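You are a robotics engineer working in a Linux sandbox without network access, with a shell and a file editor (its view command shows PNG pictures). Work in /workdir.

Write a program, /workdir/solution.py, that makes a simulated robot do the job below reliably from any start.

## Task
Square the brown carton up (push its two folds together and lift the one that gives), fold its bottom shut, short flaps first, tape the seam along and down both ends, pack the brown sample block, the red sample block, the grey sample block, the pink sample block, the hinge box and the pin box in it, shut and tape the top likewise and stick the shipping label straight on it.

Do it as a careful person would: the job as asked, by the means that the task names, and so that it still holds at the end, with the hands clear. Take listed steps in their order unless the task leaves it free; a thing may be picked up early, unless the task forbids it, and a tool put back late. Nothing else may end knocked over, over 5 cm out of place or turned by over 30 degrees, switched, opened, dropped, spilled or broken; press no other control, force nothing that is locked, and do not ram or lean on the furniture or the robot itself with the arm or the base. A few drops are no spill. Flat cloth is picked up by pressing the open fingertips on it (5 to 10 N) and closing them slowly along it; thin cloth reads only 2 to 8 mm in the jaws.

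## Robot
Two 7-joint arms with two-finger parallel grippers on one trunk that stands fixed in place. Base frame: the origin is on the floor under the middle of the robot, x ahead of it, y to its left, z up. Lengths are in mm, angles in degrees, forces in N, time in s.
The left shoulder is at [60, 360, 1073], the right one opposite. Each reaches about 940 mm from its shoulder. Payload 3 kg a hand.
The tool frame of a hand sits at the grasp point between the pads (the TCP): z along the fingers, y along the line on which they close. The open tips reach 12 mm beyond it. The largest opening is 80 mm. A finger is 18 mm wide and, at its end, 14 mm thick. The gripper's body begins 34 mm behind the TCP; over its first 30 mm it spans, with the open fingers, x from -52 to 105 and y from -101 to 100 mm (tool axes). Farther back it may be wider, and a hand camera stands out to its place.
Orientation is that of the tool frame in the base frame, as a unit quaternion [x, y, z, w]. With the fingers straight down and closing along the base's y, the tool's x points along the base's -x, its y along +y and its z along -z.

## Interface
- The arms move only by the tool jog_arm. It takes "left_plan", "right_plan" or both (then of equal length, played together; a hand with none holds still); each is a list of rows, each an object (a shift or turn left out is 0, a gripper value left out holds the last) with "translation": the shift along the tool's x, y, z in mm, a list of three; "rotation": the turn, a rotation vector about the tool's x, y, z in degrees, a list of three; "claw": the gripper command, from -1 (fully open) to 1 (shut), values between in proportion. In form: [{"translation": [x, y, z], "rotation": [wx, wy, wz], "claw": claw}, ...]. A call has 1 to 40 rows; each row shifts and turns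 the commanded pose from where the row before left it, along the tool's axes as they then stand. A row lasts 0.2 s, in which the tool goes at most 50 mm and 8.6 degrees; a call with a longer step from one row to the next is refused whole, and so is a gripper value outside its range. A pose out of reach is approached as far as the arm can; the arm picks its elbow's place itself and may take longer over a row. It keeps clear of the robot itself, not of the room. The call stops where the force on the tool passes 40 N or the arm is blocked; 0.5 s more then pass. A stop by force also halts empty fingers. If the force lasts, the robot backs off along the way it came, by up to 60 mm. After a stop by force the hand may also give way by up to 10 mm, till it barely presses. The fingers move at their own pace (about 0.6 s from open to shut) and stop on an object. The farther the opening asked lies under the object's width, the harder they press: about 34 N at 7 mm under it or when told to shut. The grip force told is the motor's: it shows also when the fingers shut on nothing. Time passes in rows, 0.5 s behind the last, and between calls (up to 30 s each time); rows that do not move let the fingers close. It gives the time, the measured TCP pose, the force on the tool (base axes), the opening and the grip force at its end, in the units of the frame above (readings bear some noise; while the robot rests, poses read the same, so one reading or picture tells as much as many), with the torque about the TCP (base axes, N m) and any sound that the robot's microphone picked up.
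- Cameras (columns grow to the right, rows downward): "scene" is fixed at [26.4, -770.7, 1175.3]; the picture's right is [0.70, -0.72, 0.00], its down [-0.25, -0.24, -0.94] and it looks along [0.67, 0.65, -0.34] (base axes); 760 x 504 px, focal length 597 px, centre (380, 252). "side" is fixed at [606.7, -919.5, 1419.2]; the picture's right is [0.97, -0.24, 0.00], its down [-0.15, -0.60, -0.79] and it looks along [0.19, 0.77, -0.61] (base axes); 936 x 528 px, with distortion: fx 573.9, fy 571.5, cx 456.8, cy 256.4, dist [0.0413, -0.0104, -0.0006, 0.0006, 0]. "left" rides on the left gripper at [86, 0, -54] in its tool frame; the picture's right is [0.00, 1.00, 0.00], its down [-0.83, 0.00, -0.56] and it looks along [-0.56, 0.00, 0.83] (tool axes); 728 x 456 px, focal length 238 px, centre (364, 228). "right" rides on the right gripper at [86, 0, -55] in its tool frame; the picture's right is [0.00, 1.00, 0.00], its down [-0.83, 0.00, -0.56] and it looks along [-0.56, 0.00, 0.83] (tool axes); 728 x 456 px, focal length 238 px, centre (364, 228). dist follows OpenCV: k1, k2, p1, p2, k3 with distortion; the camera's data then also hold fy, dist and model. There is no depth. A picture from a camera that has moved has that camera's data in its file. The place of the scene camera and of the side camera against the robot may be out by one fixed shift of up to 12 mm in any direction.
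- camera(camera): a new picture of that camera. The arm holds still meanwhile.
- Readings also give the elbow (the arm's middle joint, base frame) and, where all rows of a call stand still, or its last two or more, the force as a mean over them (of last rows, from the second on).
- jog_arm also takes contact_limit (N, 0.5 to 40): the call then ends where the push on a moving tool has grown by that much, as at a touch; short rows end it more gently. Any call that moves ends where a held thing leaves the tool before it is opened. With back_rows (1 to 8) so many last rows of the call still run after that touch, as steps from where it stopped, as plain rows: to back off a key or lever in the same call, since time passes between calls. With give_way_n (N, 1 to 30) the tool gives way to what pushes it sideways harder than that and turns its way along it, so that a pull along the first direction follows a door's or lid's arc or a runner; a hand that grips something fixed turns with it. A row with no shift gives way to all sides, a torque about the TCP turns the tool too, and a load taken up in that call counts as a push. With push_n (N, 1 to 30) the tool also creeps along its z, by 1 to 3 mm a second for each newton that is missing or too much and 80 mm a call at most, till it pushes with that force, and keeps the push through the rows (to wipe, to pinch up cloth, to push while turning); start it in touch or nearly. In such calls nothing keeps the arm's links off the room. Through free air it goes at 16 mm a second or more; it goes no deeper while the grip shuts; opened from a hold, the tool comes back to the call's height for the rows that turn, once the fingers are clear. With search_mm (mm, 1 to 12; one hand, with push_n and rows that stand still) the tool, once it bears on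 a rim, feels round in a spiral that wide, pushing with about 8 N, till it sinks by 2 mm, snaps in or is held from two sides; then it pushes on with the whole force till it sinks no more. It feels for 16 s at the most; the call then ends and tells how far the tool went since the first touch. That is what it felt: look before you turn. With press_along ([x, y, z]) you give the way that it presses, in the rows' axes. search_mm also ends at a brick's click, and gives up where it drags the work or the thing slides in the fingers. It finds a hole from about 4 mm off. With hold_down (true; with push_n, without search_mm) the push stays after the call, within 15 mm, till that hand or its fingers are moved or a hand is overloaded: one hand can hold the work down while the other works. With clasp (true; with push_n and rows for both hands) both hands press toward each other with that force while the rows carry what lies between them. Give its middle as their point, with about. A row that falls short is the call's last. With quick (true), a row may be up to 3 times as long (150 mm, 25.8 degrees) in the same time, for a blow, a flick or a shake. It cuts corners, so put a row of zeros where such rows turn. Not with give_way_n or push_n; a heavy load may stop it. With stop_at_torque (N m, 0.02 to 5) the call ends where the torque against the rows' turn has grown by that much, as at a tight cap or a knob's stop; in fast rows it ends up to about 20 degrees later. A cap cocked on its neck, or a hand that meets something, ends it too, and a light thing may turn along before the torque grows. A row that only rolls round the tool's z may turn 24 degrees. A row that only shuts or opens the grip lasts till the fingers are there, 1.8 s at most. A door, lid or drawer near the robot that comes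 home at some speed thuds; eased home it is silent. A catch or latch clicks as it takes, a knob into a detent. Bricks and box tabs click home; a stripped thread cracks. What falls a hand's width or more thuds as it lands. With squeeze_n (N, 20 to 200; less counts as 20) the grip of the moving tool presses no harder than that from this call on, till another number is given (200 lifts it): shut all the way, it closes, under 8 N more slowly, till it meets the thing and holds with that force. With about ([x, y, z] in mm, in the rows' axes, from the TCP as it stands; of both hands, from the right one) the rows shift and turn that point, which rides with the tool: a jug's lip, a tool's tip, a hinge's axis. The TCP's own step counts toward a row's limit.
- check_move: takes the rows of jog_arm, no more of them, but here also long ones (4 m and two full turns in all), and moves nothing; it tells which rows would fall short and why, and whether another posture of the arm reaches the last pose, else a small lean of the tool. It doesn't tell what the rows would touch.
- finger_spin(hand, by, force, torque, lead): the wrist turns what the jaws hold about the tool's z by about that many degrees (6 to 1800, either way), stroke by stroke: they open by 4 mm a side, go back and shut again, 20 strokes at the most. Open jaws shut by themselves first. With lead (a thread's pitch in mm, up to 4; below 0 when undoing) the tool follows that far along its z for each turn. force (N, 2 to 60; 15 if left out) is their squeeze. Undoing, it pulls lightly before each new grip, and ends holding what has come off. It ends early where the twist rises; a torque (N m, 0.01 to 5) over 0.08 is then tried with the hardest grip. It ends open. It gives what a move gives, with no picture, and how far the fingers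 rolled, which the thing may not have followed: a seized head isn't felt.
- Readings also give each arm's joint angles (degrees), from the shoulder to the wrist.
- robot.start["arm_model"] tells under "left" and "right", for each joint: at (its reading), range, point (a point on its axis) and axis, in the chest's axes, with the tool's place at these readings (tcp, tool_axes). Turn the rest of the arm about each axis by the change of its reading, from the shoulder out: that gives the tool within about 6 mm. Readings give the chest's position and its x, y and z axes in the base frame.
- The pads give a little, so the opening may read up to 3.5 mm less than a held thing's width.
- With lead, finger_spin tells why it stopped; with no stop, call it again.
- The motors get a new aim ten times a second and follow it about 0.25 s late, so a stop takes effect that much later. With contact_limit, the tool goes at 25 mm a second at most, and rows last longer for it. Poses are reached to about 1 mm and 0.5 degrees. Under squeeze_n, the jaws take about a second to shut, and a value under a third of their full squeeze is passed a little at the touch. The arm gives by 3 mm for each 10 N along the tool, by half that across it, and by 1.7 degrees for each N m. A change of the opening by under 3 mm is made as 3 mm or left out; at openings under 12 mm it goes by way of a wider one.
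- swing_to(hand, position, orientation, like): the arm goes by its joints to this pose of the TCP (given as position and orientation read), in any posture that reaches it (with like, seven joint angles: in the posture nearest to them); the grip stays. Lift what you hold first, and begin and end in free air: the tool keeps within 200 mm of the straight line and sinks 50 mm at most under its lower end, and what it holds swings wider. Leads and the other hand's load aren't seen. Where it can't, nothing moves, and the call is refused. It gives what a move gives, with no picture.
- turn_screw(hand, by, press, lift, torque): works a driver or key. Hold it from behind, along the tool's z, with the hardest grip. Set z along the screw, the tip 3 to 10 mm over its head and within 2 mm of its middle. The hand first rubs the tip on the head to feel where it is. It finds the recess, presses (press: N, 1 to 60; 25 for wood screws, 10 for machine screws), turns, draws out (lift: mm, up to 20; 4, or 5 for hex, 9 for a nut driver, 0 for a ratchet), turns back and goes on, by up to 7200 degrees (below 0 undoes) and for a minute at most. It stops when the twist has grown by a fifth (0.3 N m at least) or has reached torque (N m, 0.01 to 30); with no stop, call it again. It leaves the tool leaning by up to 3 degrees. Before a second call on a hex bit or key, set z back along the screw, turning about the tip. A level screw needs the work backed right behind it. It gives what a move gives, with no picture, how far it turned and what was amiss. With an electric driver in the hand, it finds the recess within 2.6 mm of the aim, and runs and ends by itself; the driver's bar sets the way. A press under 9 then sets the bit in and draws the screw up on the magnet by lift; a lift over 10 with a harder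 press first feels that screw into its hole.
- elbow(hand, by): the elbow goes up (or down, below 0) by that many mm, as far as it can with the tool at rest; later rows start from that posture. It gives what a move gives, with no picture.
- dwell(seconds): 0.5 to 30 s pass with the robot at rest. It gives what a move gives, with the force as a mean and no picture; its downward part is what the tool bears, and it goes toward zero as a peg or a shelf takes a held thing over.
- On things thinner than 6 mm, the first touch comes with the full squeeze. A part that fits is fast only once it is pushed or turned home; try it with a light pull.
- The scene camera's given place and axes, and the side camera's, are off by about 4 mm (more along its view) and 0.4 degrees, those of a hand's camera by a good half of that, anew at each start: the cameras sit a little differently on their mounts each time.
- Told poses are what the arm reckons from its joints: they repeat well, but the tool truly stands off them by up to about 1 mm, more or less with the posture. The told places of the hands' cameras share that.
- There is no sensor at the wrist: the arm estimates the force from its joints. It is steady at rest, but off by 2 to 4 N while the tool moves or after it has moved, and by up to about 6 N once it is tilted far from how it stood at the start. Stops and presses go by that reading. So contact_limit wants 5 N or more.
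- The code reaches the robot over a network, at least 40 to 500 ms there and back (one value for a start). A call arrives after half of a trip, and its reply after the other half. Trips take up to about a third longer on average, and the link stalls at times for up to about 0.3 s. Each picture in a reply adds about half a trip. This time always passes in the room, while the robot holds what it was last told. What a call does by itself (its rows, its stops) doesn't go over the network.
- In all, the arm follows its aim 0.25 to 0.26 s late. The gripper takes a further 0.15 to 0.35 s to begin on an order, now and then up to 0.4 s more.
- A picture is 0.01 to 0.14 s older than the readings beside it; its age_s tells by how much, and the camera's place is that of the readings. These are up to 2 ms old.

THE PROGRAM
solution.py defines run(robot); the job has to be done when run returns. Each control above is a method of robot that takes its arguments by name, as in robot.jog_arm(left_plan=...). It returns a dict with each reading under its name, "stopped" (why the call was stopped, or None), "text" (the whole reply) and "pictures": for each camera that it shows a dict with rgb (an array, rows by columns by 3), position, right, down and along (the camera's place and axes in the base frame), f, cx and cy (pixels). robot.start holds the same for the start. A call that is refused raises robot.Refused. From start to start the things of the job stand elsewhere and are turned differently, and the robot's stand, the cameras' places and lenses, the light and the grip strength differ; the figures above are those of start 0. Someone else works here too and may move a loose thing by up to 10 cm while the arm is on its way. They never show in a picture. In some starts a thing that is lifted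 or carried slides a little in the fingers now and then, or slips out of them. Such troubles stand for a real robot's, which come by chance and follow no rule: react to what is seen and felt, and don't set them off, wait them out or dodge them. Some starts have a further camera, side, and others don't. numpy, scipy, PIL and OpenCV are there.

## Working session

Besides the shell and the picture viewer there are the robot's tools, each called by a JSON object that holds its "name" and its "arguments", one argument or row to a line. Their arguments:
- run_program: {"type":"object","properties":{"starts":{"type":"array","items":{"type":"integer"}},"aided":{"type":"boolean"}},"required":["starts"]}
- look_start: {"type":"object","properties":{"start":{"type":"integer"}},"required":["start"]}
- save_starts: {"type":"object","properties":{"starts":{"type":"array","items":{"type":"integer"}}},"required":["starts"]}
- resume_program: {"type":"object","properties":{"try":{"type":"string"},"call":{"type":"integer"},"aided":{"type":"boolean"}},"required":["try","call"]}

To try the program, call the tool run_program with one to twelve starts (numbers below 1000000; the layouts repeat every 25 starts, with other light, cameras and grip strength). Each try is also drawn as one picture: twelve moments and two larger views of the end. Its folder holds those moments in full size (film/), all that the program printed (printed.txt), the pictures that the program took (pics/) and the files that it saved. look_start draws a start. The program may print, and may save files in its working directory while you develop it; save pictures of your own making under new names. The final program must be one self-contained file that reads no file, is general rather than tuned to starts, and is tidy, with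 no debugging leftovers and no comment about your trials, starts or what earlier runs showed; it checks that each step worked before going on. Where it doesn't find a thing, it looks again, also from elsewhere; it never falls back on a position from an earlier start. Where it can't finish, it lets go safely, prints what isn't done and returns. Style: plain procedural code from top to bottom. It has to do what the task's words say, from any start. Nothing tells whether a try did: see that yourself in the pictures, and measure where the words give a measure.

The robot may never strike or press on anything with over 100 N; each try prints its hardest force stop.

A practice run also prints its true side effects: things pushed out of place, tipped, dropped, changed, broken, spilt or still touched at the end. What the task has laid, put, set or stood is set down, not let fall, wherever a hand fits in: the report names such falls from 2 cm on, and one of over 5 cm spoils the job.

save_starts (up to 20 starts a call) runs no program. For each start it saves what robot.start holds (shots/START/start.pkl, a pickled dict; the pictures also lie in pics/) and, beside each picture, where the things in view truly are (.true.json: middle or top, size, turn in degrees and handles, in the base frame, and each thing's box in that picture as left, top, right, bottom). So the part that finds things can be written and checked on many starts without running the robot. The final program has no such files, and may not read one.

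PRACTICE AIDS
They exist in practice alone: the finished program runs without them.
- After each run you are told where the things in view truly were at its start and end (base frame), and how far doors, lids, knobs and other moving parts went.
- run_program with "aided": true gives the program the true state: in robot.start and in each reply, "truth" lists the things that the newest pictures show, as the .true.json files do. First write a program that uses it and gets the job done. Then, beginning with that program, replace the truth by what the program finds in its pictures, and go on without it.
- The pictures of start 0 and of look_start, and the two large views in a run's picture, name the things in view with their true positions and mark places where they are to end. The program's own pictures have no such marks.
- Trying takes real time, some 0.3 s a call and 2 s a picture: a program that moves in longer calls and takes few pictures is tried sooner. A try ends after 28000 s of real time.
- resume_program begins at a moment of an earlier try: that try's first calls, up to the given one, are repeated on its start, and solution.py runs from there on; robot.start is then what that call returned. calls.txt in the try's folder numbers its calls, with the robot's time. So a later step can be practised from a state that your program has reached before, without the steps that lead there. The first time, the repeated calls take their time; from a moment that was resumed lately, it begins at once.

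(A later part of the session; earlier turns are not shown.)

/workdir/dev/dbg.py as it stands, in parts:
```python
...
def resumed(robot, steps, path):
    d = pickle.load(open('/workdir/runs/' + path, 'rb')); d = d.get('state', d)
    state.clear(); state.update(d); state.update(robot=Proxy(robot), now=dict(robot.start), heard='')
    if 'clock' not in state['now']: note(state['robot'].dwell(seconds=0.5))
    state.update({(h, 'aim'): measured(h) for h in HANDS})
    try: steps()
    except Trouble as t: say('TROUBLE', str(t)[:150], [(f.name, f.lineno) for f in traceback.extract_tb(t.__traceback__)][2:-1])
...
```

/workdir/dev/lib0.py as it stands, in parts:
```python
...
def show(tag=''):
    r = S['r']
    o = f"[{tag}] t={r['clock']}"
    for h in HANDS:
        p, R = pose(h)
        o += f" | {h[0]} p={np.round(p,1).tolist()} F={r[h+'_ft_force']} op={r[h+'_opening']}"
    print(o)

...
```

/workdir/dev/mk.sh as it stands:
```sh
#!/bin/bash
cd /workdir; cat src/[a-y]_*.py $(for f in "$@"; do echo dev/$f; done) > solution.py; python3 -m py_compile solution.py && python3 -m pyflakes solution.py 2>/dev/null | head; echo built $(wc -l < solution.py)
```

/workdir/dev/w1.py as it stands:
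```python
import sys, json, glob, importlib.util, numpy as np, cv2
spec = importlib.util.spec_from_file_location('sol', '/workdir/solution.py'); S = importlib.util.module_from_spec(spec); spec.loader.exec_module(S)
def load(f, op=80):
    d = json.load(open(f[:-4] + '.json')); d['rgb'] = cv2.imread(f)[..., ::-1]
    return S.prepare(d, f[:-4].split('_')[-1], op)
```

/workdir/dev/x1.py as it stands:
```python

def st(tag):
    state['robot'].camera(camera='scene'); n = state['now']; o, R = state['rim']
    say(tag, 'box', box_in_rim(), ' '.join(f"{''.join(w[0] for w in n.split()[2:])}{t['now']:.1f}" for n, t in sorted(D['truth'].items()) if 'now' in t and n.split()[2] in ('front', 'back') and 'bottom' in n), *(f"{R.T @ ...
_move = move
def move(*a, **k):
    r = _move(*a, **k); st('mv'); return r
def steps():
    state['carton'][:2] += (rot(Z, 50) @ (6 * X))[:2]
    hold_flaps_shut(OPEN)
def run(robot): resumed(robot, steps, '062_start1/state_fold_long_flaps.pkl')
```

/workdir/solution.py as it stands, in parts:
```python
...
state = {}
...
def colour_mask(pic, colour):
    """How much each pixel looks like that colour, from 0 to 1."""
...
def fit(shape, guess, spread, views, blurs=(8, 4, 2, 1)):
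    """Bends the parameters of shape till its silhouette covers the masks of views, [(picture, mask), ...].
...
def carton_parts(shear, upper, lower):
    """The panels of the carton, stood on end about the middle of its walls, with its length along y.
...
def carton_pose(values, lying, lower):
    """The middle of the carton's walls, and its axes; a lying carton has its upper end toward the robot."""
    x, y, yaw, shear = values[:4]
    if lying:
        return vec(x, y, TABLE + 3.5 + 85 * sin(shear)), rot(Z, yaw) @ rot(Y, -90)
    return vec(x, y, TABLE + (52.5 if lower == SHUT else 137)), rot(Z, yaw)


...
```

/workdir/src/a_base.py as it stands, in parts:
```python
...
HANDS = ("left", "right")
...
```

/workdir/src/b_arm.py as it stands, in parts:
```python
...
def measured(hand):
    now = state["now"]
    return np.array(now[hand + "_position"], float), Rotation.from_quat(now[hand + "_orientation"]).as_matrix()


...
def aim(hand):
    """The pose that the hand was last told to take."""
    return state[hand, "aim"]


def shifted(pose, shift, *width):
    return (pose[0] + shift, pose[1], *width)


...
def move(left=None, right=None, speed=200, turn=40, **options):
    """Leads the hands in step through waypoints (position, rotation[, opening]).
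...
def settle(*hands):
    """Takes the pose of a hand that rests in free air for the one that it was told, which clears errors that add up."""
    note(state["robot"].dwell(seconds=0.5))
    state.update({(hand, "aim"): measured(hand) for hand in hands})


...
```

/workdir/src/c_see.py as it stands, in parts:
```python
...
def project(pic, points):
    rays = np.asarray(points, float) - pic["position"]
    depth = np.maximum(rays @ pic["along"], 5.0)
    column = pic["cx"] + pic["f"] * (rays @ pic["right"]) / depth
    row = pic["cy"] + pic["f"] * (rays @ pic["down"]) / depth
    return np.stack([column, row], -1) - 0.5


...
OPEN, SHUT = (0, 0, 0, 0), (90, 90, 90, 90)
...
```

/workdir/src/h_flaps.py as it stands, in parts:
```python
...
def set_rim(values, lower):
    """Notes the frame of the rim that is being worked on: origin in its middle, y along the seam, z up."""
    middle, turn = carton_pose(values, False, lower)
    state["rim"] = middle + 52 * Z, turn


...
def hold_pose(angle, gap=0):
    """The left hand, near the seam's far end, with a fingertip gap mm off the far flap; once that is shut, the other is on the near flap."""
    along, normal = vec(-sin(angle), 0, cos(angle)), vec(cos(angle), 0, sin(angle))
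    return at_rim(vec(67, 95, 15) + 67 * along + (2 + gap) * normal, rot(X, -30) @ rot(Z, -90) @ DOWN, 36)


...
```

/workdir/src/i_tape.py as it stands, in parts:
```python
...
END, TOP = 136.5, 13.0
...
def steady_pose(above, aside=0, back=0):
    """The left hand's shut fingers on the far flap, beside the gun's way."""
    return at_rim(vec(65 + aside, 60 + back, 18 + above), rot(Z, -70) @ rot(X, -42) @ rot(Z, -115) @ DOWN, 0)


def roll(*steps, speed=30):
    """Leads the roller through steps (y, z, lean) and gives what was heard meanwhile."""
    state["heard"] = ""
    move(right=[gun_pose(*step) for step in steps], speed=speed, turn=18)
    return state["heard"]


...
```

{"name": "resume_program", "arguments": {
  "try": "062_start1",
  "call": 154,
  "aided": true
}}

```text
start 1: the program ran to its end; ended at 325 s after 14 calls; force stops 0; side effects: sp carton back bottom is still touched; sp carton front bottom is still touched; picture: runs/066_start1/film.png
truly, at the start (base frame, mm): brown carton middle [727.0, -328.0, 742.0], turned -88.0 degrees; sample block middle [571.0, -135.0, 751.0], turned -106.0 degrees; brown carton inside top [682.0, -329.0, 828.0], turned -88.0 degrees; sample block middle [770.0, -91.0, 751.0], turned -147.0 degrees; sample block middle [658.0, -111.0, 751.0], turned -88.0 degrees; sample block middle [627.0, 151.0, 751.0], turned -64.0 degrees; hinge box middle [778.0, 61.0, 756.0], turned -68.0 degrees; pin box middle [634.0, -6.0, 756.0], turned -92.0 degrees; shipping label middle [891.0, -122.0, 815.0], turned -64.0 degrees; brown carton left bottom flap middle [635.0, -296.0, 749.0], turned to 0.0 degrees (shut 90.0, open 0.0); brown carton front bottom flap middle [633.0, -331.0, 742.0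], turned to 0.0 degrees (shut 90.0, open 0.0); brown carton back bottom flap middle [639.0, -501.0, 752.0], turned to 0.0 degrees (shut 90.0, open 0.0); brown carton left wall middle [725.0, -292.0, 749.0], turned to 2.0 degrees (shut 90.0, open 0.0); brown carton right bottom flap middle [644.0, -536.0, 745.0], turned to -0.0 degrees (shut 90.0, open 0.0)
truly, at the end (base frame, mm): brown carton middle [638.0, -325.0, 876.0], turned -35.0 degrees; sample block middle [730.0, 166.0, 751.0], turned 90.0 degrees; brown carton inside top [688.0, -254.0, 921.0], turned -35.0 degrees; sample block middle [655.0, 255.0, 751.0], turned 0.0 degrees; sample block middle [820.0, 180.0, 751.0], turned 90.0 degrees; sample block middle [627.0, 151.0, 751.0], turned -64.0 degrees; hinge box middle [778.0, 61.0, 756.0], turned -68.0 degrees; pin box middle [640.0, 31.0, 756.0], turned 90.0 degrees; shipping label middle [891.0, -122.0, 815.0], turned -64.0 degrees; brown carton left bottom flap middle [625.0, -212.0, 923.0], turned to 90.7 degrees (shut 90.0, open 0.0); brown carton left wall middle [591.0, -186.0, 876.0], turned to 87.7 degrees (shut 90.0, open 0.0); brown carton front bottom flap middle [663.0, -290.0, 927.0], turned to 90.3 degrees (shut 90.0, open 0.0); brown carton back bottom flap middle [718.0, -222.0, 927.0], turned to 90.3 degrees (shut 90.0, open 0.0); brown carton back wall middle [743.0, -187.0, 876.0], turned to 92.3 degrees (shut 90.0, open 0.0); brown carton left top flap middle [590.0, -186.0, 787.0], turned to -0.3 degrees (shut 90.0, open 0.0); brown carton right bottom flap middle [756.0, -300.0, 922.0], turned to 91.8 degrees (shut 90.0, open 0.0)
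truly, parts that move: brown carton left bottom flap turns from 90 (shut) to 0 (open) degrees: 0 at the start, 0 to 90.7 on the way, 90.7 at the end; brown carton front bottom flap turns from 90 (shut) to 0 (open) degrees: 0 at the start, 0 to 90.3 on the way, 90.3 at the end; brown carton back bottom flap turns from 90 (shut) to 0 (open) degrees: 0 at the start, 0 to 90.3 on the way, 90.3 at the end; brown carton left wall turns from 90 (shut) to 0 (open) degrees: 2 at the start, 2 to 87.7 on the way, 87.7 at the end; brown carton right bottom flap turns from 90 (shut) to 0 (open) degrees: -0 at the start, -0 to 91.8 on the way, 91.8 at the end; brown carton back wall turns from 90 (shut) to 0 (open) degrees: 92.3 at the start, 92.3 to 92.3 on the way, 92.3 at the end; brown carton right wall turns from 90 (shut) to 0 (open) degrees: 87.7 at the start, 87.7 to 87.7 on the way, 87.7 at the end; brown carton left top flap turns from 90 (shut) to 0 (open) degrees: -0.3 at the start, -0.3 to -0.3 on the way, -0.3 at the end
[2 311s] mv box [-8.6  2.4  1.6] bbf34.2 fbf40.9 [ 37.6  94.8 135.9] F[-1.9  1.5 -1.5] [-73.4 -70.2 129.1] F[0.6 0.5 0.3]
[4 313s] mv box [-8.6  2.4  1.6] bbf34.2 fbf40.9 [27.5 95.4 66.9] F[-1.7  0.  -2.2] [-63.2 -70.2  61.7] F[-0.5  0.5  0. ]
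[6 316s] mv box [2.8 2.3 4.6] bbf35.7 fbf90.3 [27.6 95.7 67.4] F[-0.7  0.1 -2. ] [-22.7 -70.6  14.6] F[-2.5  1.1 11.2]
[8 320s] mv box [2.8 2.3 4.6] bbf90.3 fbf90.3 [-0.4 94.6 14.7] F[-0.3  1.6 14.8] [-22.4 -70.6  14.6] F[-1.2  0.2 10.4]
[10 322s] mv box [2.8 2.3 4.6] bbf90.3 fbf90.3 [-1.2 94.7 14.5] F[-2.   2.2 14.9] [ -23.1 -110.   117.4] F[-0.4  0.2 -0.3]
[12 325s] mv box [2.8 2.3 4.6] bbf90.3 fbf90.3 [-1.4 94.8 14.5] F[-2.2  2.6 15.1] [-120.4 -122.3  200.5] F[-0.5 -0.4  1.3]
[14 325s] carton [ 691.9 -256.7   54.2   87.3  148.7  148.9   91.5   86.5] q0.71 err[-0.1  0.4  1. ] yaw-35.0 bbf90 bw92 fbf90 lbf91 ltf-0 lw88 rbf92
```

```bash
cd /workdir && sed -i 's/(6 \* X)/(-10 * X)/' dev/x1.py && bash dev/mk.sh dbg.py x1.py && cp solution.py tmp/sol_x.py && cat > dev/t13.py <<'E'
exec(open('/workdir/dev/w1.py').read())
import pickle, time
np.set_printoptions(precision=1, suppress=True, linewidth=200)
for s in (5, 13):
    fs = sorted(glob.glob(f'/workdir/runs/062_start{s}/carton*.pkl'))[7:]
    v0 = pickle.load(open(fs[0], 'rb'))['v']
    for f in fs[1:]:
        d = pickle.load(open(f, 'rb')); S.state.update(d['state']); p = d['pics'][0]
        logs = np.log(cv2.GaussianBlur(p['rgb'].astype(np.float32), (0, 0), 0.6) + 4) - S.state['right', 'grey']
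        p['red'], p['blue'], p['light'] = logs[..., 0] - logs[..., 1], logs[..., 2] - logs[..., 1], logs.mean(-1)
        out = []
        for off in ((0, 0), (20, 0), (0, 20), (-60, 60)):
            def shape(v):
                m, R = S.carton_pose([*v, *v0[2:4]], False, S.SHUT); return [q @ R.T + m for q in S.carton_parts(v0[3], S.OPEN, S.SHUT)]
            v, q = S.fit(shape, v0[:2] + off, (20, 20), [(p, S.colour_mask(p, 'brown'))], (16, 8, 4)); out.append(f"{v - v0[:2]} q{q:.2f}")
        print(s, f[-7:-4], *out)
E
python3 dev/t13.py
```

```text
built 1579
5 164 [-1.   5.6] q0.75 [-1.   5.5] q0.75 [-1.1  5.5] q0.75 [-1.   5.9] q0.74
5 176 [-0.7  5.4] q0.75 [-0.7  5.4] q0.75 [-0.7  5.5] q0.75 [-0.8  5.8] q0.74
5 194 [-1.   4.6] q0.79 [-1.   4.7] q0.79 [-1.   4.6] q0.79 [-1.1  4.8] q0.79
5 237 [-1.2  4.6] q0.75 [-1.2  4.6] q0.75 [-1.2  4.7] q0.75 [-1.3  4.5] q0.74
5 255 [-1.   4.6] q0.77 [-1.   4.5] q0.77 [-1.   4.7] q0.77 [-1.1  4.6] q0.76
5 273 [-1.3  4.5] q0.74 [-1.3  4.5] q0.74 [-1.4  4.7] q0.73 [-1.5  4.6] q0.73
13 169 [-1.3  3.8] q0.79 [-1.2  3.8] q0.79 [-1.2  3.9] q0.79 [-1.3  4.1] q0.78
13 181 [-0.8  3.9] q0.77 [-0.7  3.7] q0.78 [-0.7  3.8] q0.78 [-0.8  4.1] q0.77
13 199 [-1.   2.6] q0.77 [-1.   2.6] q0.78 [-1.   2.6] q0.77 [-0.9  2.9] q0.78
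13 235 [-1.4  2.8] q0.74 [-1.4  2.9] q0.74 [-1.4  3.2] q0.75 [-1.5  3.3] q0.75
13 253 [-1.1  2.7] q0.77 [-1.1  2.7] q0.78 [-1.   3.2] q0.78 [-1.2  3.3] q0.77
13 287 [-1.5  2.6] q0.71 [-1.4  2.7] q0.71 [-1.5  2.9] q0.71 [-1.5  2.9] q0.71
```

{"name": "resume_program", "arguments": {
  "try": "062_start1",
  "call": 154,
  "aided": true
}}

```text
start 1: the program ran to its end; ended at 325 s after 14 calls; force stops 0; side effects: sp carton back bottom is still touched; sp carton front bottom is still touched; picture: runs/067_start1/film.png
truly, at the start (base frame, mm): brown carton middle [727.0, -328.0, 742.0], turned -88.0 degrees; sample block middle [571.0, -135.0, 751.0], turned -106.0 degrees; brown carton inside top [682.0, -329.0, 828.0], turned -88.0 degrees; sample block middle [770.0, -91.0, 751.0], turned -147.0 degrees; sample block middle [658.0, -111.0, 751.0], turned -88.0 degrees; sample block middle [627.0, 151.0, 751.0], turned -64.0 degrees; hinge box middle [778.0, 61.0, 756.0], turned -68.0 degrees; pin box middle [634.0, -6.0, 756.0], turned -92.0 degrees; shipping label middle [891.0, -122.0, 815.0], turned -64.0 degrees; brown carton left bottom flap middle [635.0, -296.0, 749.0], turned to 0.0 degrees (shut 90.0, open 0.0); brown carton front bottom flap middle [633.0, -331.0, 742.0], turned to 0.0 degrees (shut 90.0, open 0.0); brown carton back bottom flap middle [639.0, -501.0, 752.0], turned to 0.0 degrees (shut 90.0, open 0.0); brown carton left wall middle [725.0, -292.0, 749.0], turned to 2.0 degrees (shut 90.0, open 0.0); brown carton right bottom flap middle [644.0, -536.0, 745.0], turned to -0.0 degrees (shut 90.0, open 0.0)
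truly, at the end (base frame, mm): brown carton middle [632.0, -332.0, 876.0], turned -35.0 degrees; sample block middle [730.0, 166.0, 751.0], turned 90.0 degrees; brown carton inside top [682.0, -261.0, 921.0], turned -35.0 degrees; sample block middle [655.0, 255.0, 751.0], turned 0.0 degrees; sample block middle [820.0, 180.0, 751.0], turned 90.0 degrees; sample block middle [627.0, 151.0, 751.0], turned -64.0 degrees; hinge box middle [778.0, 61.0, 756.0], turned -68.0 degrees; pin box middle [640.0, 31.0, 756.0], turned 90.0 degrees; shipping label middle [891.0, -122.0, 815.0], turned -64.0 degrees; brown carton left bottom flap middle [620.0, -219.0, 923.0], turned to 90.7 degrees (shut 90.0, open 0.0); brown carton left wall middle [585.0, -193.0, 876.0], turned to 87.7 degrees (shut 90.0, open 0.0); brown carton front bottom flap middle [657.0, -297.0, 927.0], turned to 90.3 degrees (shut 90.0, open 0.0); brown carton back bottom flap middle [713.0, -229.0, 927.0], turned to 90.3 degrees (shut 90.0, open 0.0); brown carton back wall middle [738.0, -194.0, 876.0], turned to 92.3 degrees (shut 90.0, open 0.0); brown carton left top flap middle [585.0, -192.0, 787.0], turned to -0.3 degrees (shut 90.0, open 0.0); brown carton right bottom flap middle [750.0, -307.0, 922.0], turned to 91.8 degrees (shut 90.0, open 0.0)
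truly, parts that move: brown carton left bottom flap turns from 90 (shut) to 0 (open) degrees: 0 at the start, 0 to 90.7 on the way, 90.7 at the end; brown carton front bottom flap turns from 90 (shut) to 0 (open) degrees: 0 at the start, 0 to 90.3 on the way, 90.3 at the end; brown carton back bottom flap turns from 90 (shut) to 0 (open) degrees: 0 at the start, 0 to 90.3 on the way, 90.3 at the end; brown carton left wall turns from 90 (shut) to 0 (open) degrees: 2 at the start, 2 to 87.7 on the way, 87.7 at the end; brown carton right bottom flap turns from 90 (shut) to 0 (open) degrees: -0 at the start, -0 to 91.8 on the way, 91.8 at the end; brown carton back wall turns from 90 (shut) to 0 (open) degrees: 92.3 at the start, 92.3 to 92.3 on the way, 92.3 at the end; brown carton right wall turns from 90 (shut) to 0 (open) degrees: 87.7 at the start, 87.7 to 87.7 on the way, 87.7 at the end; brown carton left top flap turns from 90 (shut) to 0 (open) degrees: -0.3 at the start, -0.3 to -0.3 on the way, -0.3 at the end
[2 311s] mv box [7.4 2.3 1.6] bbf34.2 fbf40.9 [ 36.6  95.4 135.9] F[-2.2  1.6 -1.9] [-73.7 -70.3 129.8] F[ 0.7 -0.1  0.5]
[4 313s] mv box [7.4 2.3 1.6] bbf41.4 fbf40.9 [27.9 95.5 67.5] F[-1.1  0.9 -0.9] [-63.  -70.4  61.5] F[-0.8  0.1  0.1]
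[6 316s] mv box [11.8  2.9  4.6] bbf41.8 fbf90.3 [27.6 95.8 67.6] F[-1.2  0.8 -1.8] [-21.8 -70.6  14.7] F[-0.8  1.3 10.9]
[8 319s] mv box [11.   2.2  4.6] bbf90.3 fbf90.3 [ 0.9 94.8 14.6] F[ 1.6  5.1 15.7] [-22.3 -70.6  14.7] F[-2.7  1.  11.2]
[10 322s] mv box [9.6 2.4 4.6] bbf90.3 fbf90.3 [-0.9 94.5 14.6] F[-1.1  5.1 15.3] [ -22.8 -110.6  117.9] F[-0.1  0.4 -0.1]
[12 325s] mv box [9.6 2.4 4.6] bbf90.3 fbf90.3 [-1.  94.6 14.6] F[-1.4  5.  15.6] [-121.2 -122.4  200.9] F[ 0.6 -0.1 -0.4]
[14 325s] carton [ 687.  -262.6   54.5   86.6  148.1  151.8   92.8   88.6] q0.71 err[0.5 1.9 1. ] yaw-35.0 bbf90 bw92 fbf90 lbf91 ltf-0 lw88 rbf92
```

```bash
cd /workdir
cat > dev/show.py <<'E'
# show.py out scale file.pkl[:i] ... : crops round the carton, upright
import sys, pickle; exec(open('/workdir/dev/w1.py').read())
ims = []
for a in sys.argv[3:]:
    d = pickle.load(open(a, 'rb')); m, R = S.carton_pose(d['v'], d['lying'], d['lower'])
    for p in d['pics']:
        c = S.project(p, m + 30 * S.Z).astype(int); im = cv2.copyMakeBorder(p['rgb'][..., ::-1].copy(), 200, 200, 200, 200, 0)[c[1] + 110:c[1] + 290, c[0] + 90:c[0] + 310]
        if p['down'][2] > 0: im = im[::-1, ::-1]
        ims.append(cv2.resize(im, None, fx=float(sys.argv[2]), fy=float(sys.argv[2]), interpolation=cv2.INTER_CUBIC))
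while len(ims) % 2: ims.append(0 * ims[0])
cv2.imwrite(sys.argv[1], np.vstack([np.hstack(ims[i:i + 2]) for i in range(0, len(ims), 2)]))
E
python3 dev/show.py tmp/m.png 2.6 runs/062_start5/carton134.pkl runs/062_start13/carton139.pkl
```

```text
(no output)
```

View /workdir/tmp/m.png

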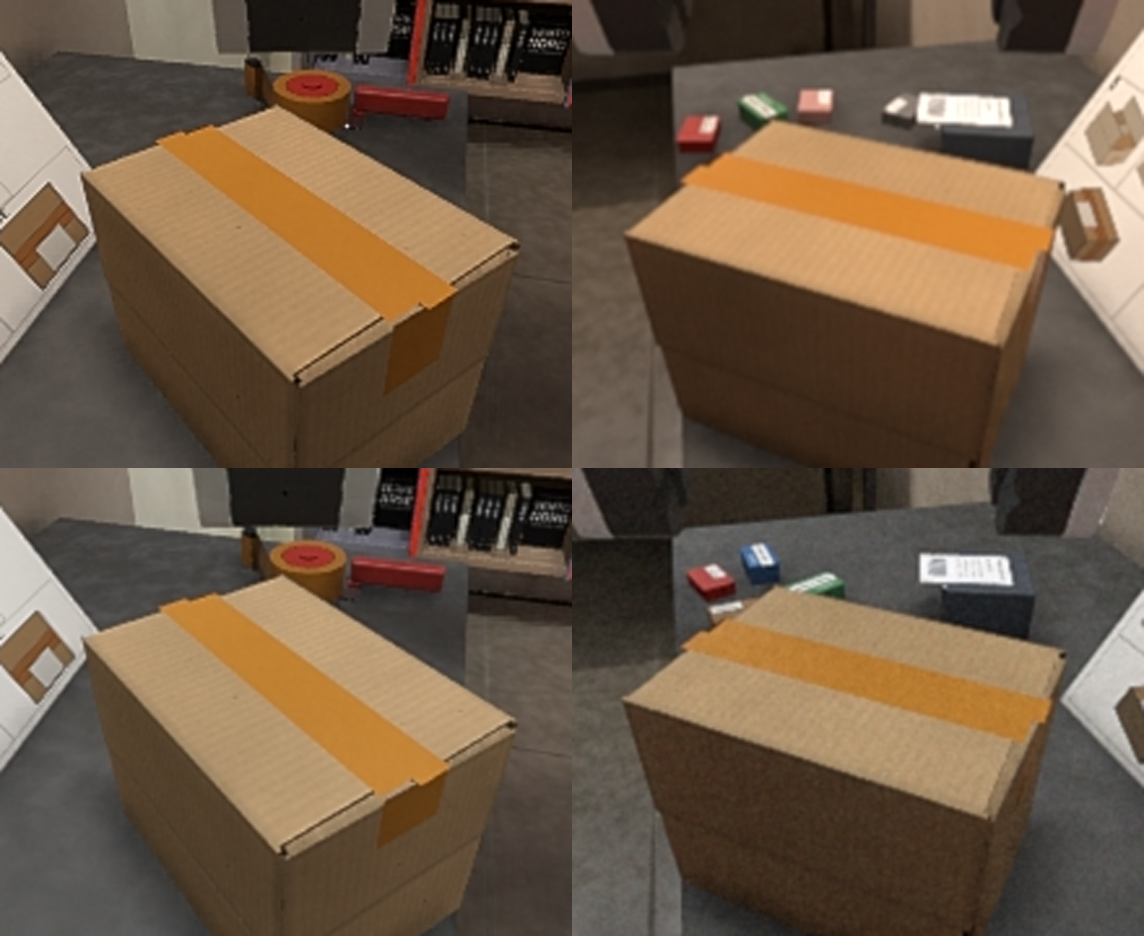

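```bash
cd /workdir && cat > dev/walls.py <<'E'
# walls.py out file.pkl ... : the two end walls (and top) of the carton, rectified, 2 px per mm
import sys, pickle; exec(open('/workdir/dev/w1.py').read())
rows = []
for a in sys.argv[2:]:
    d = pickle.load(open(a, 'rb')); m, R = S.carton_pose(d['v'], False, d['lower']); row = []
    for s in (1, -1):
        p = max(d['pics'], key=lambda p: s * (p['position'] - m) @ R[:, 1])
        z, x = np.mgrid[62:-62:-0.5, -60:60:0.5]
        px = S.project(p, m + np.stack([x, np.full(x.shape, 123.5 * s), z], -1) @ R.T).astype(np.float32)
        im = cv2.remap(p['rgb'][..., ::-1].copy(), px[..., 0], px[..., 1], cv2.INTER_CUBIC); im = np.uint8(np.clip(im * (150 / im.mean((0, 1)).max()), 0, 255))
        for k in range(-52, 53, 13): cv2.line(im, (0, 124 - 2 * k), (12 if k % 52 else 30, 124 - 2 * k), (255, 255, 255), 1)
        cv2.putText(im, a.split('/')[-2][-7:] + a[-7:-4] + ('+' if s > 0 else '-'), (40, 12), 0, 0.4, (255, 255, 0), 1); row.append(im)
    rows.append(np.hstack(row))
while len(rows) % 2: rows.append(0 * rows[0])
cv2.imwrite(sys.argv[1], np.vstack([np.hstack(rows[i:i + 2]) for i in range(0, len(rows), 2)]))
E
python3 dev/walls.py tmp/m.png runs/062_start5/carton160.pkl runs/062_start13/carton165.pkl; grep "roll" runs/062_start13/trace.txt | cut -c1-130 | sed 's/ T\[[^]]*\]//'; python3 - <<'E'
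import cv2, numpy as np
a = cv2.imread('/workdir/tmp/m.png'); b = cv2.imread('/workdir/start0/pics/000_scene.png')[110:340, 460:760]
b = cv2.resize(b, (960, 736), interpolation=cv2.INTER_CUBIC)
cv2.imwrite('/workdir/tmp/m.png', np.vstack([a, b]))
E
```

```text
112 247.5 roll [901, -436, 986] F[2.7, 0.1, -4.8] o22.0 q[-34, 64, 32, 62, 75, 59, 96]  
114 252.3 roll [890, -428, 1046] F[2.6, -4.0, -4.6] o22.6 q[-36, 56, 34, 69, 77, 58, 96]  heard: rip, rip
115 258.1 roll [803, -361, 1119] F[1.8, -1.2, -5.3] o22.0 q[-46, 33, 43, 98, 90, 55, 53]  
117 262.9 roll [721, -299, 1113] F[1.3, -2.1, 2.5] o22.0 q[-54, 18, 50, 118, 103, 58, 44]  heard: rip, rip
118 268.4 roll_tape [676, -180, 954] F[3.6, -1.9, 1.3] o0.0 q[4, 69, 58, 61, -14, 54, -96]  
120 270.9 roll_tape [676, -180, 944] F[0.7, -1.2, 13.6] o0.0 q[4, 70, 58, 61, -14, 53, -97]  
121 275.1 roll [613, -217, 1111] F[1.3, -0.5, -3.1] o22.0 q[-53, -8, 53, 141, 122, 69, 43]  heard: rip, rip, ri
122 283.4 roll [466, -107, 1035] F[0.8, -1.6, -4.3] o22.0 q[-39, -32, 67, 164, 154, 77, -16]  
124 285.9 roll [472, -110, 1036] F[-1.6, -0.7, -4.0] o22.0 q[-41, -31, 67, 164, 152, 78, -17]  
125 286.8 roll [473, -111, 1036] F[-4.1, 2.0, -3.2] o22.0 q[-41, -31, 67, 163, 152, 77, -17]  heard: rip
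126 289.4 roll [474, -111, 991] F[-2.0, 0.7, -2.2] o22.1 q[-54, -19, 78, 162, 151, 80, -29]  heard: rip
127 292.9 roll [508, -137, 1025] F[-0.8, 2.2, -3.1] o22.1 q[-51, -19, 67, 158, 143, 77, -7]  heard: snap
128 295.1 roll [493, -126, 1036] F[0.6, -1.1, -5.1] o22.1 q[-44, -24, 63, 161, 146, 77, 4]  
```

View /workdir/tmp/m.png

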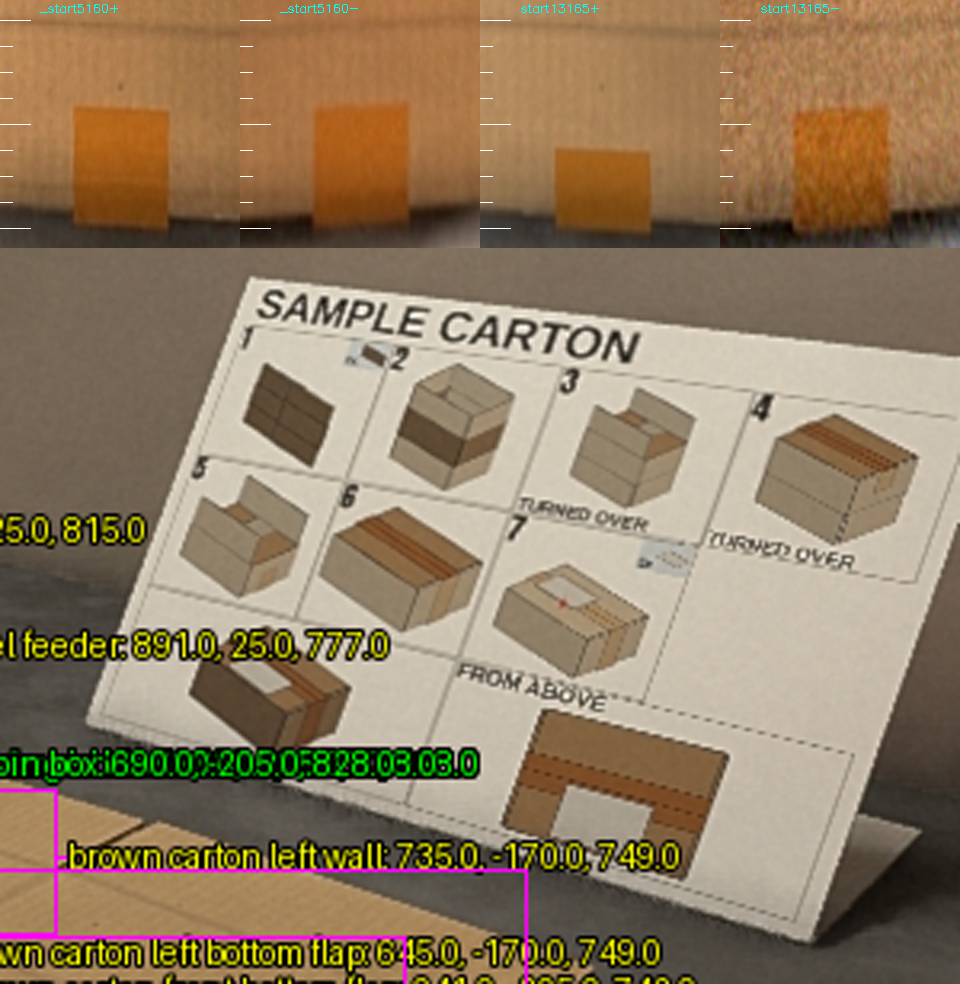

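```bash
cd /workdir
grep -n "bring_gun\|take_gun\|hold_flaps" runs/062_start13/trace.txt | cut -c1-60 | tail -14; cat > dev/x1.py <<'E'

def steps():
    state.update(pickle.load(open('/workdir/runs/062_start13/carton097.pkl', 'rb'))['state']); state['carton'] = pickle.load(open('/workdir/runs/062_start13/carton097.pkl', 'rb'))['v']
    state.update({(h, 'aim'): measured(h) for h in HANDS}); set_rim(state['carton'], OPEN); state['gun length'] = 172.15
    move(left=shifted(aim('left'), (hold_pose(90, -11)[0][2] - aim('left')[0][2]) * Z), speed=30)
    roll((-150, 35, -25), (-155, 0, -38), (-147, -62, -38), speed=70)
    settle("right"); R = state['rim'][1]; F0 = np.array(state['now']['right_ft_force'])
    def go(*p):
        h = roll(p); f = R.T @ (state['now']['right_ft_force'] - F0)
        return f"{p[0]:.0f},{p[1]:.0f}:{f[1]:.0f},{f[2]:.0f}{'*' * h.count('rip')}{'SNAP' * h.count('snap')}"
    print([go(-END + 5, z, -38) for z in range(-62, 0, 4)])
    roll((-END, 8, -36), (-131, 18, -22), (-118, 20, -2)); settle("right")
    print([go(y, TOP - 1.5, -2) for y in range(-118, -14, 7)])
    move(left=[hold_pose(90, 30), shifted(hold_pose(90, 50), state["rim"][1] @ (90 * X), 0), steady_pose(30, 30), steady_pose(8)], speed=80)
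    settle("left"); move(left=steady_pose(-10), speed=30)
    print([go(y, TOP - 1.5, -2) for y in (20, 60, 80, 87, 94, 101, 108, 115, 121)])
    roll((125, TOP + 3, 5), (135, TOP + 3, 35), (END + 7, 6, 56), (END + 7, -12, 56)); settle("right")
    o = []
    for wall in END + np.arange(1, -12, -1.5):
        o.append(go(wall, -12, 56))
        if '*' in o[-1]: break
    print(o, [go(wall - 1, z, 56) for z in range(-15, -58, -3)])
    print([go(wall - k, -57, 56) for k in (2, 3, 4)])
def run(robot): resumed(robot, steps, '062_start13/state_fold_long_flaps.pkl')
E
bash dev/mk.sh dbg.py x1.py
```

```text
69:92 203.1 hold_flaps_shut [609, -204, 988] F[0.7, 0.3, 3.0
70:93 205.2 hold_flaps_shut [609, -204, 952] F[-1.5, -0.3, 8
71:94 206.6 hold_flaps_shut [609, -204, 944] F[-2.2, 1.1, 15
72:95 208.1 hold_flaps_shut [699, -436, 1129] F[-0.4, 0.7, -
73:98 215.2 take_gun [661, -760, 920] F[-1.1, 0.4, -0.3] T[0
74:100 217.1 take_gun [692, -758, 805] F[0.1, 0.7, -1.9] T[-
75:101 219.3 take_gun [692, -758, 770] F[0.7, 0.7, -2.0] T[-
76:102 221.2 take_gun [691, -759, 770] F[-0.2, 1.0, 0.6] T[0
77:104 223.4 take_gun [691, -758, 815] F[0.2, -0.6, -5.3] T[
78:106 225.9 bring_gun [692, -759, 915] F[1.5, -2.1, -4.9] T
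79:107 234.2 bring_gun [910, -443, 1126] F[1.9, -0.9, -4.8] 
80:108 237.5 bring_gun [756, -384, 1146] F[0.1, -0.4, -5.8] 
81:110 241.2 bring_gun [757, -384, 1113] F[0.2, -0.3, -0.8] 
82:111 242.8 bring_gun [609, -205, 944] F[-2.6, 2.1, 16.5] T
built 1592
```

{"name": "resume_program", "arguments": {
  "try": "062_start13",
  "call": 111,
  "aided": true
}}

```text
start 13: the program ran to its end; ended at 339 s after 71 calls; force stops 0; side effects: sp carton back bottom is still touched; sp gun is still touched; picture: runs/068_start13/film.png
truly, at the start (base frame, mm): brown carton middle [740.0, -123.0, 742.0], turned -90.0 degrees; sample block middle [619.0, 150.0, 751.0], turned -170.0 degrees; brown carton inside top [695.0, -123.0, 828.0], turned -90.0 degrees; sample block middle [591.0, 262.0, 751.0], turned 110.0 degrees; sample block middle [785.0, 60.0, 751.0], turned 94.0 degrees; sample block middle [670.0, 77.0, 751.0], turned -177.0 degrees; hinge box middle [667.0, 296.0, 756.0], turned 96.0 degrees; pin box middle [731.0, 179.0, 756.0], turned -153.0 degrees; shipping label middle [913.0, 89.0, 815.0], turned -109.0 degrees; brown carton back bottom flap middle [646.0, -293.0, 752.0], turned to 0.0 degrees (shut 90.0, open 0.0); brown carton right bottom flap middle [650.0, -328.0, 745.0], turned to -0.0 degrees (shut 90.0, open 0.0); brown carton back wall middle [740.0, -293.0, 752.0], turned to 178.0 degrees (shut 90.0, open 0.0); brown carton front bottom flap middle [646.0, -123.0, 742.0], turned to 0.0 degrees (shut 90.0, open 0.0); brown carton left bottom flap middle [650.0, -88.0, 749.0], turned to 0.0 degrees (shut 90.0, open 0.0); brown carton right wall middle [740.0, -328.0, 745.0], turned to 2.0 degrees (shut 90.0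, open 0.0); brown carton left wall middle [740.0, -88.0, 749.0], turned to 2.0 degrees (shut 90.0, open 0.0)
truly, at the end (base frame, mm): brown carton middle [624.0, -338.0, 876.0], turned -38.0 degrees; sample block middle [619.0, 150.0, 751.0], turned -170.0 degrees; brown carton inside top [678.0, -269.0, 921.0], turned -38.0 degrees; sample block middle [591.0, 262.0, 751.0], turned 110.0 degrees; sample block middle [785.0, 60.0, 751.0], turned 94.0 degrees; sample block middle [670.0, 77.0, 751.0], turned -177.0 degrees; hinge box middle [667.0, 296.0, 756.0], turned 96.0 degrees; pin box middle [731.0, 179.0, 756.0], turned -153.0 degrees; shipping label middle [913.0, 89.0, 815.0], turned -109.0 degrees; red tape gun middle [506.0, -134.0, 985.0], turned -38.0 degrees; brown carton back bottom flap middle [710.0, -239.0, 927.0], turned to 90.3 degrees (shut 90.0, open 0.0); brown carton left bottom flap middle [617.0, -224.0, 922.0], turned to 91.6 degrees (shut 90.0, open 0.0); brown carton back wall middle [736.0, -205.0, 876.0], turned to 92.2 degrees (shut 90.0, open 0.0); brown carton left wall middle [584.0, -196.0, 876.0], turned to 87.8 degrees (shut 90.0, open 0.0); brown carton front bottom flap middle [651.0, -304.0, 927.0], turned to 90.2 degrees (shut 90.0, open 0.0); brown carton right bottom flap middle [743.0, -318.0, 922.0], turned to 92.2 degrees (shut 90.0, open 0.0)
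truly, parts that move: brown carton back bottom flap turns from 90 (shut) to 0 (open) degrees: 0 at the start, -2.6 to 90.4 on the way, 90.3 at the end; brown carton right bottom flap turns from 90 (shut) to 0 (open) degrees: -0 at the start, -0.4 to 172 on the way, 92.2 at the end; brown carton back wall turns from 90 (shut) to 0 (open) degrees: 178 at the start, 85.1 to 178 on the way, 92.2 at the end; brown carton front bottom flap turns from 90 (shut) to 0 (open) degrees: 0 at the start, 0 to 90.3 on the way, 90.2 at the end; brown carton left bottom flap turns from 90 (shut) to 0 (open) degrees: 0 at the start, -0.6 to 172 on the way, 91.6 at the end; brown carton right wall turns from 90 (shut) to 0 (open) degrees: 2 at the start, 2 to 94.9 on the way, 87.7 at the end; brown carton left wall turns from 90 (shut) to 0 (open) degrees: 2 at the start, 2 to 94.9 on the way, 87.8 at the end; brown carton right top flap turns from 90 (shut) to 0 (open) degrees: -0 at the start, -0 to 0.4 on the way, 0.4 at the end
['-132,-62:-6,0', '-132,-58:-4,-1', '-132,-54:-4,-1', '-132,-50:-3,-2', '-132,-46:-3,-1*', '-132,-42:-3,-3', '-132,-38:-3,-2', '-132,-34:-2,-2', '-132,-30:-3,-2*', '-132,-26:-4,-1', '-132,-22:-4,-0', '-132,-18:-4,-1', '-132,-14:-4,-1*', '-132,-10:-3,-2', '-132,-6:-4,-1', '-132,-2:-2,-1']
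['-118,12:1,4*', '-111,12:-1,4', '-104,12:-2,5', '-97,12:-3,5*', '-90,12:-1,6', '-83,12:-1,6', '-76,12:-1,6*', '-69,12:-1,7', '-62,12:-1,6', '-55,12:-1,6*', '-48,12:-1,6', '-41,12:-1,6', '-34,12:-3,8*', '-27,12:-1,7', '-20,12:-0,7*']
['20,12:-1,9*', '60,12:-2,7*', '80,12:-2,7*', '87,12:-2,6', '94,12:-1,9', '101,12:-1,7*', '108,12:-1,7', '115,12:-1,8', '121,12:-0,1']
['138,-12:0,0', '136,-12:3,1', '134,-12:4,1*'] ['134,-15:4,1', '134,-18:3,1', '134,-21:2,1', '134,-24:5,3', '134,-27:6,3', '134,-30:5,3', '134,-33:4,2', '134,-36:5,2*', '134,-39:5,1', '134,-42:5,2', '134,-45:5,2', '134,-48:5,2', '134,-51:4,0', '134,-54:5,1', '134,-57:5,1']
['132,-57:5,0', '132,-57:6,1', '130,-57:7,1']
```

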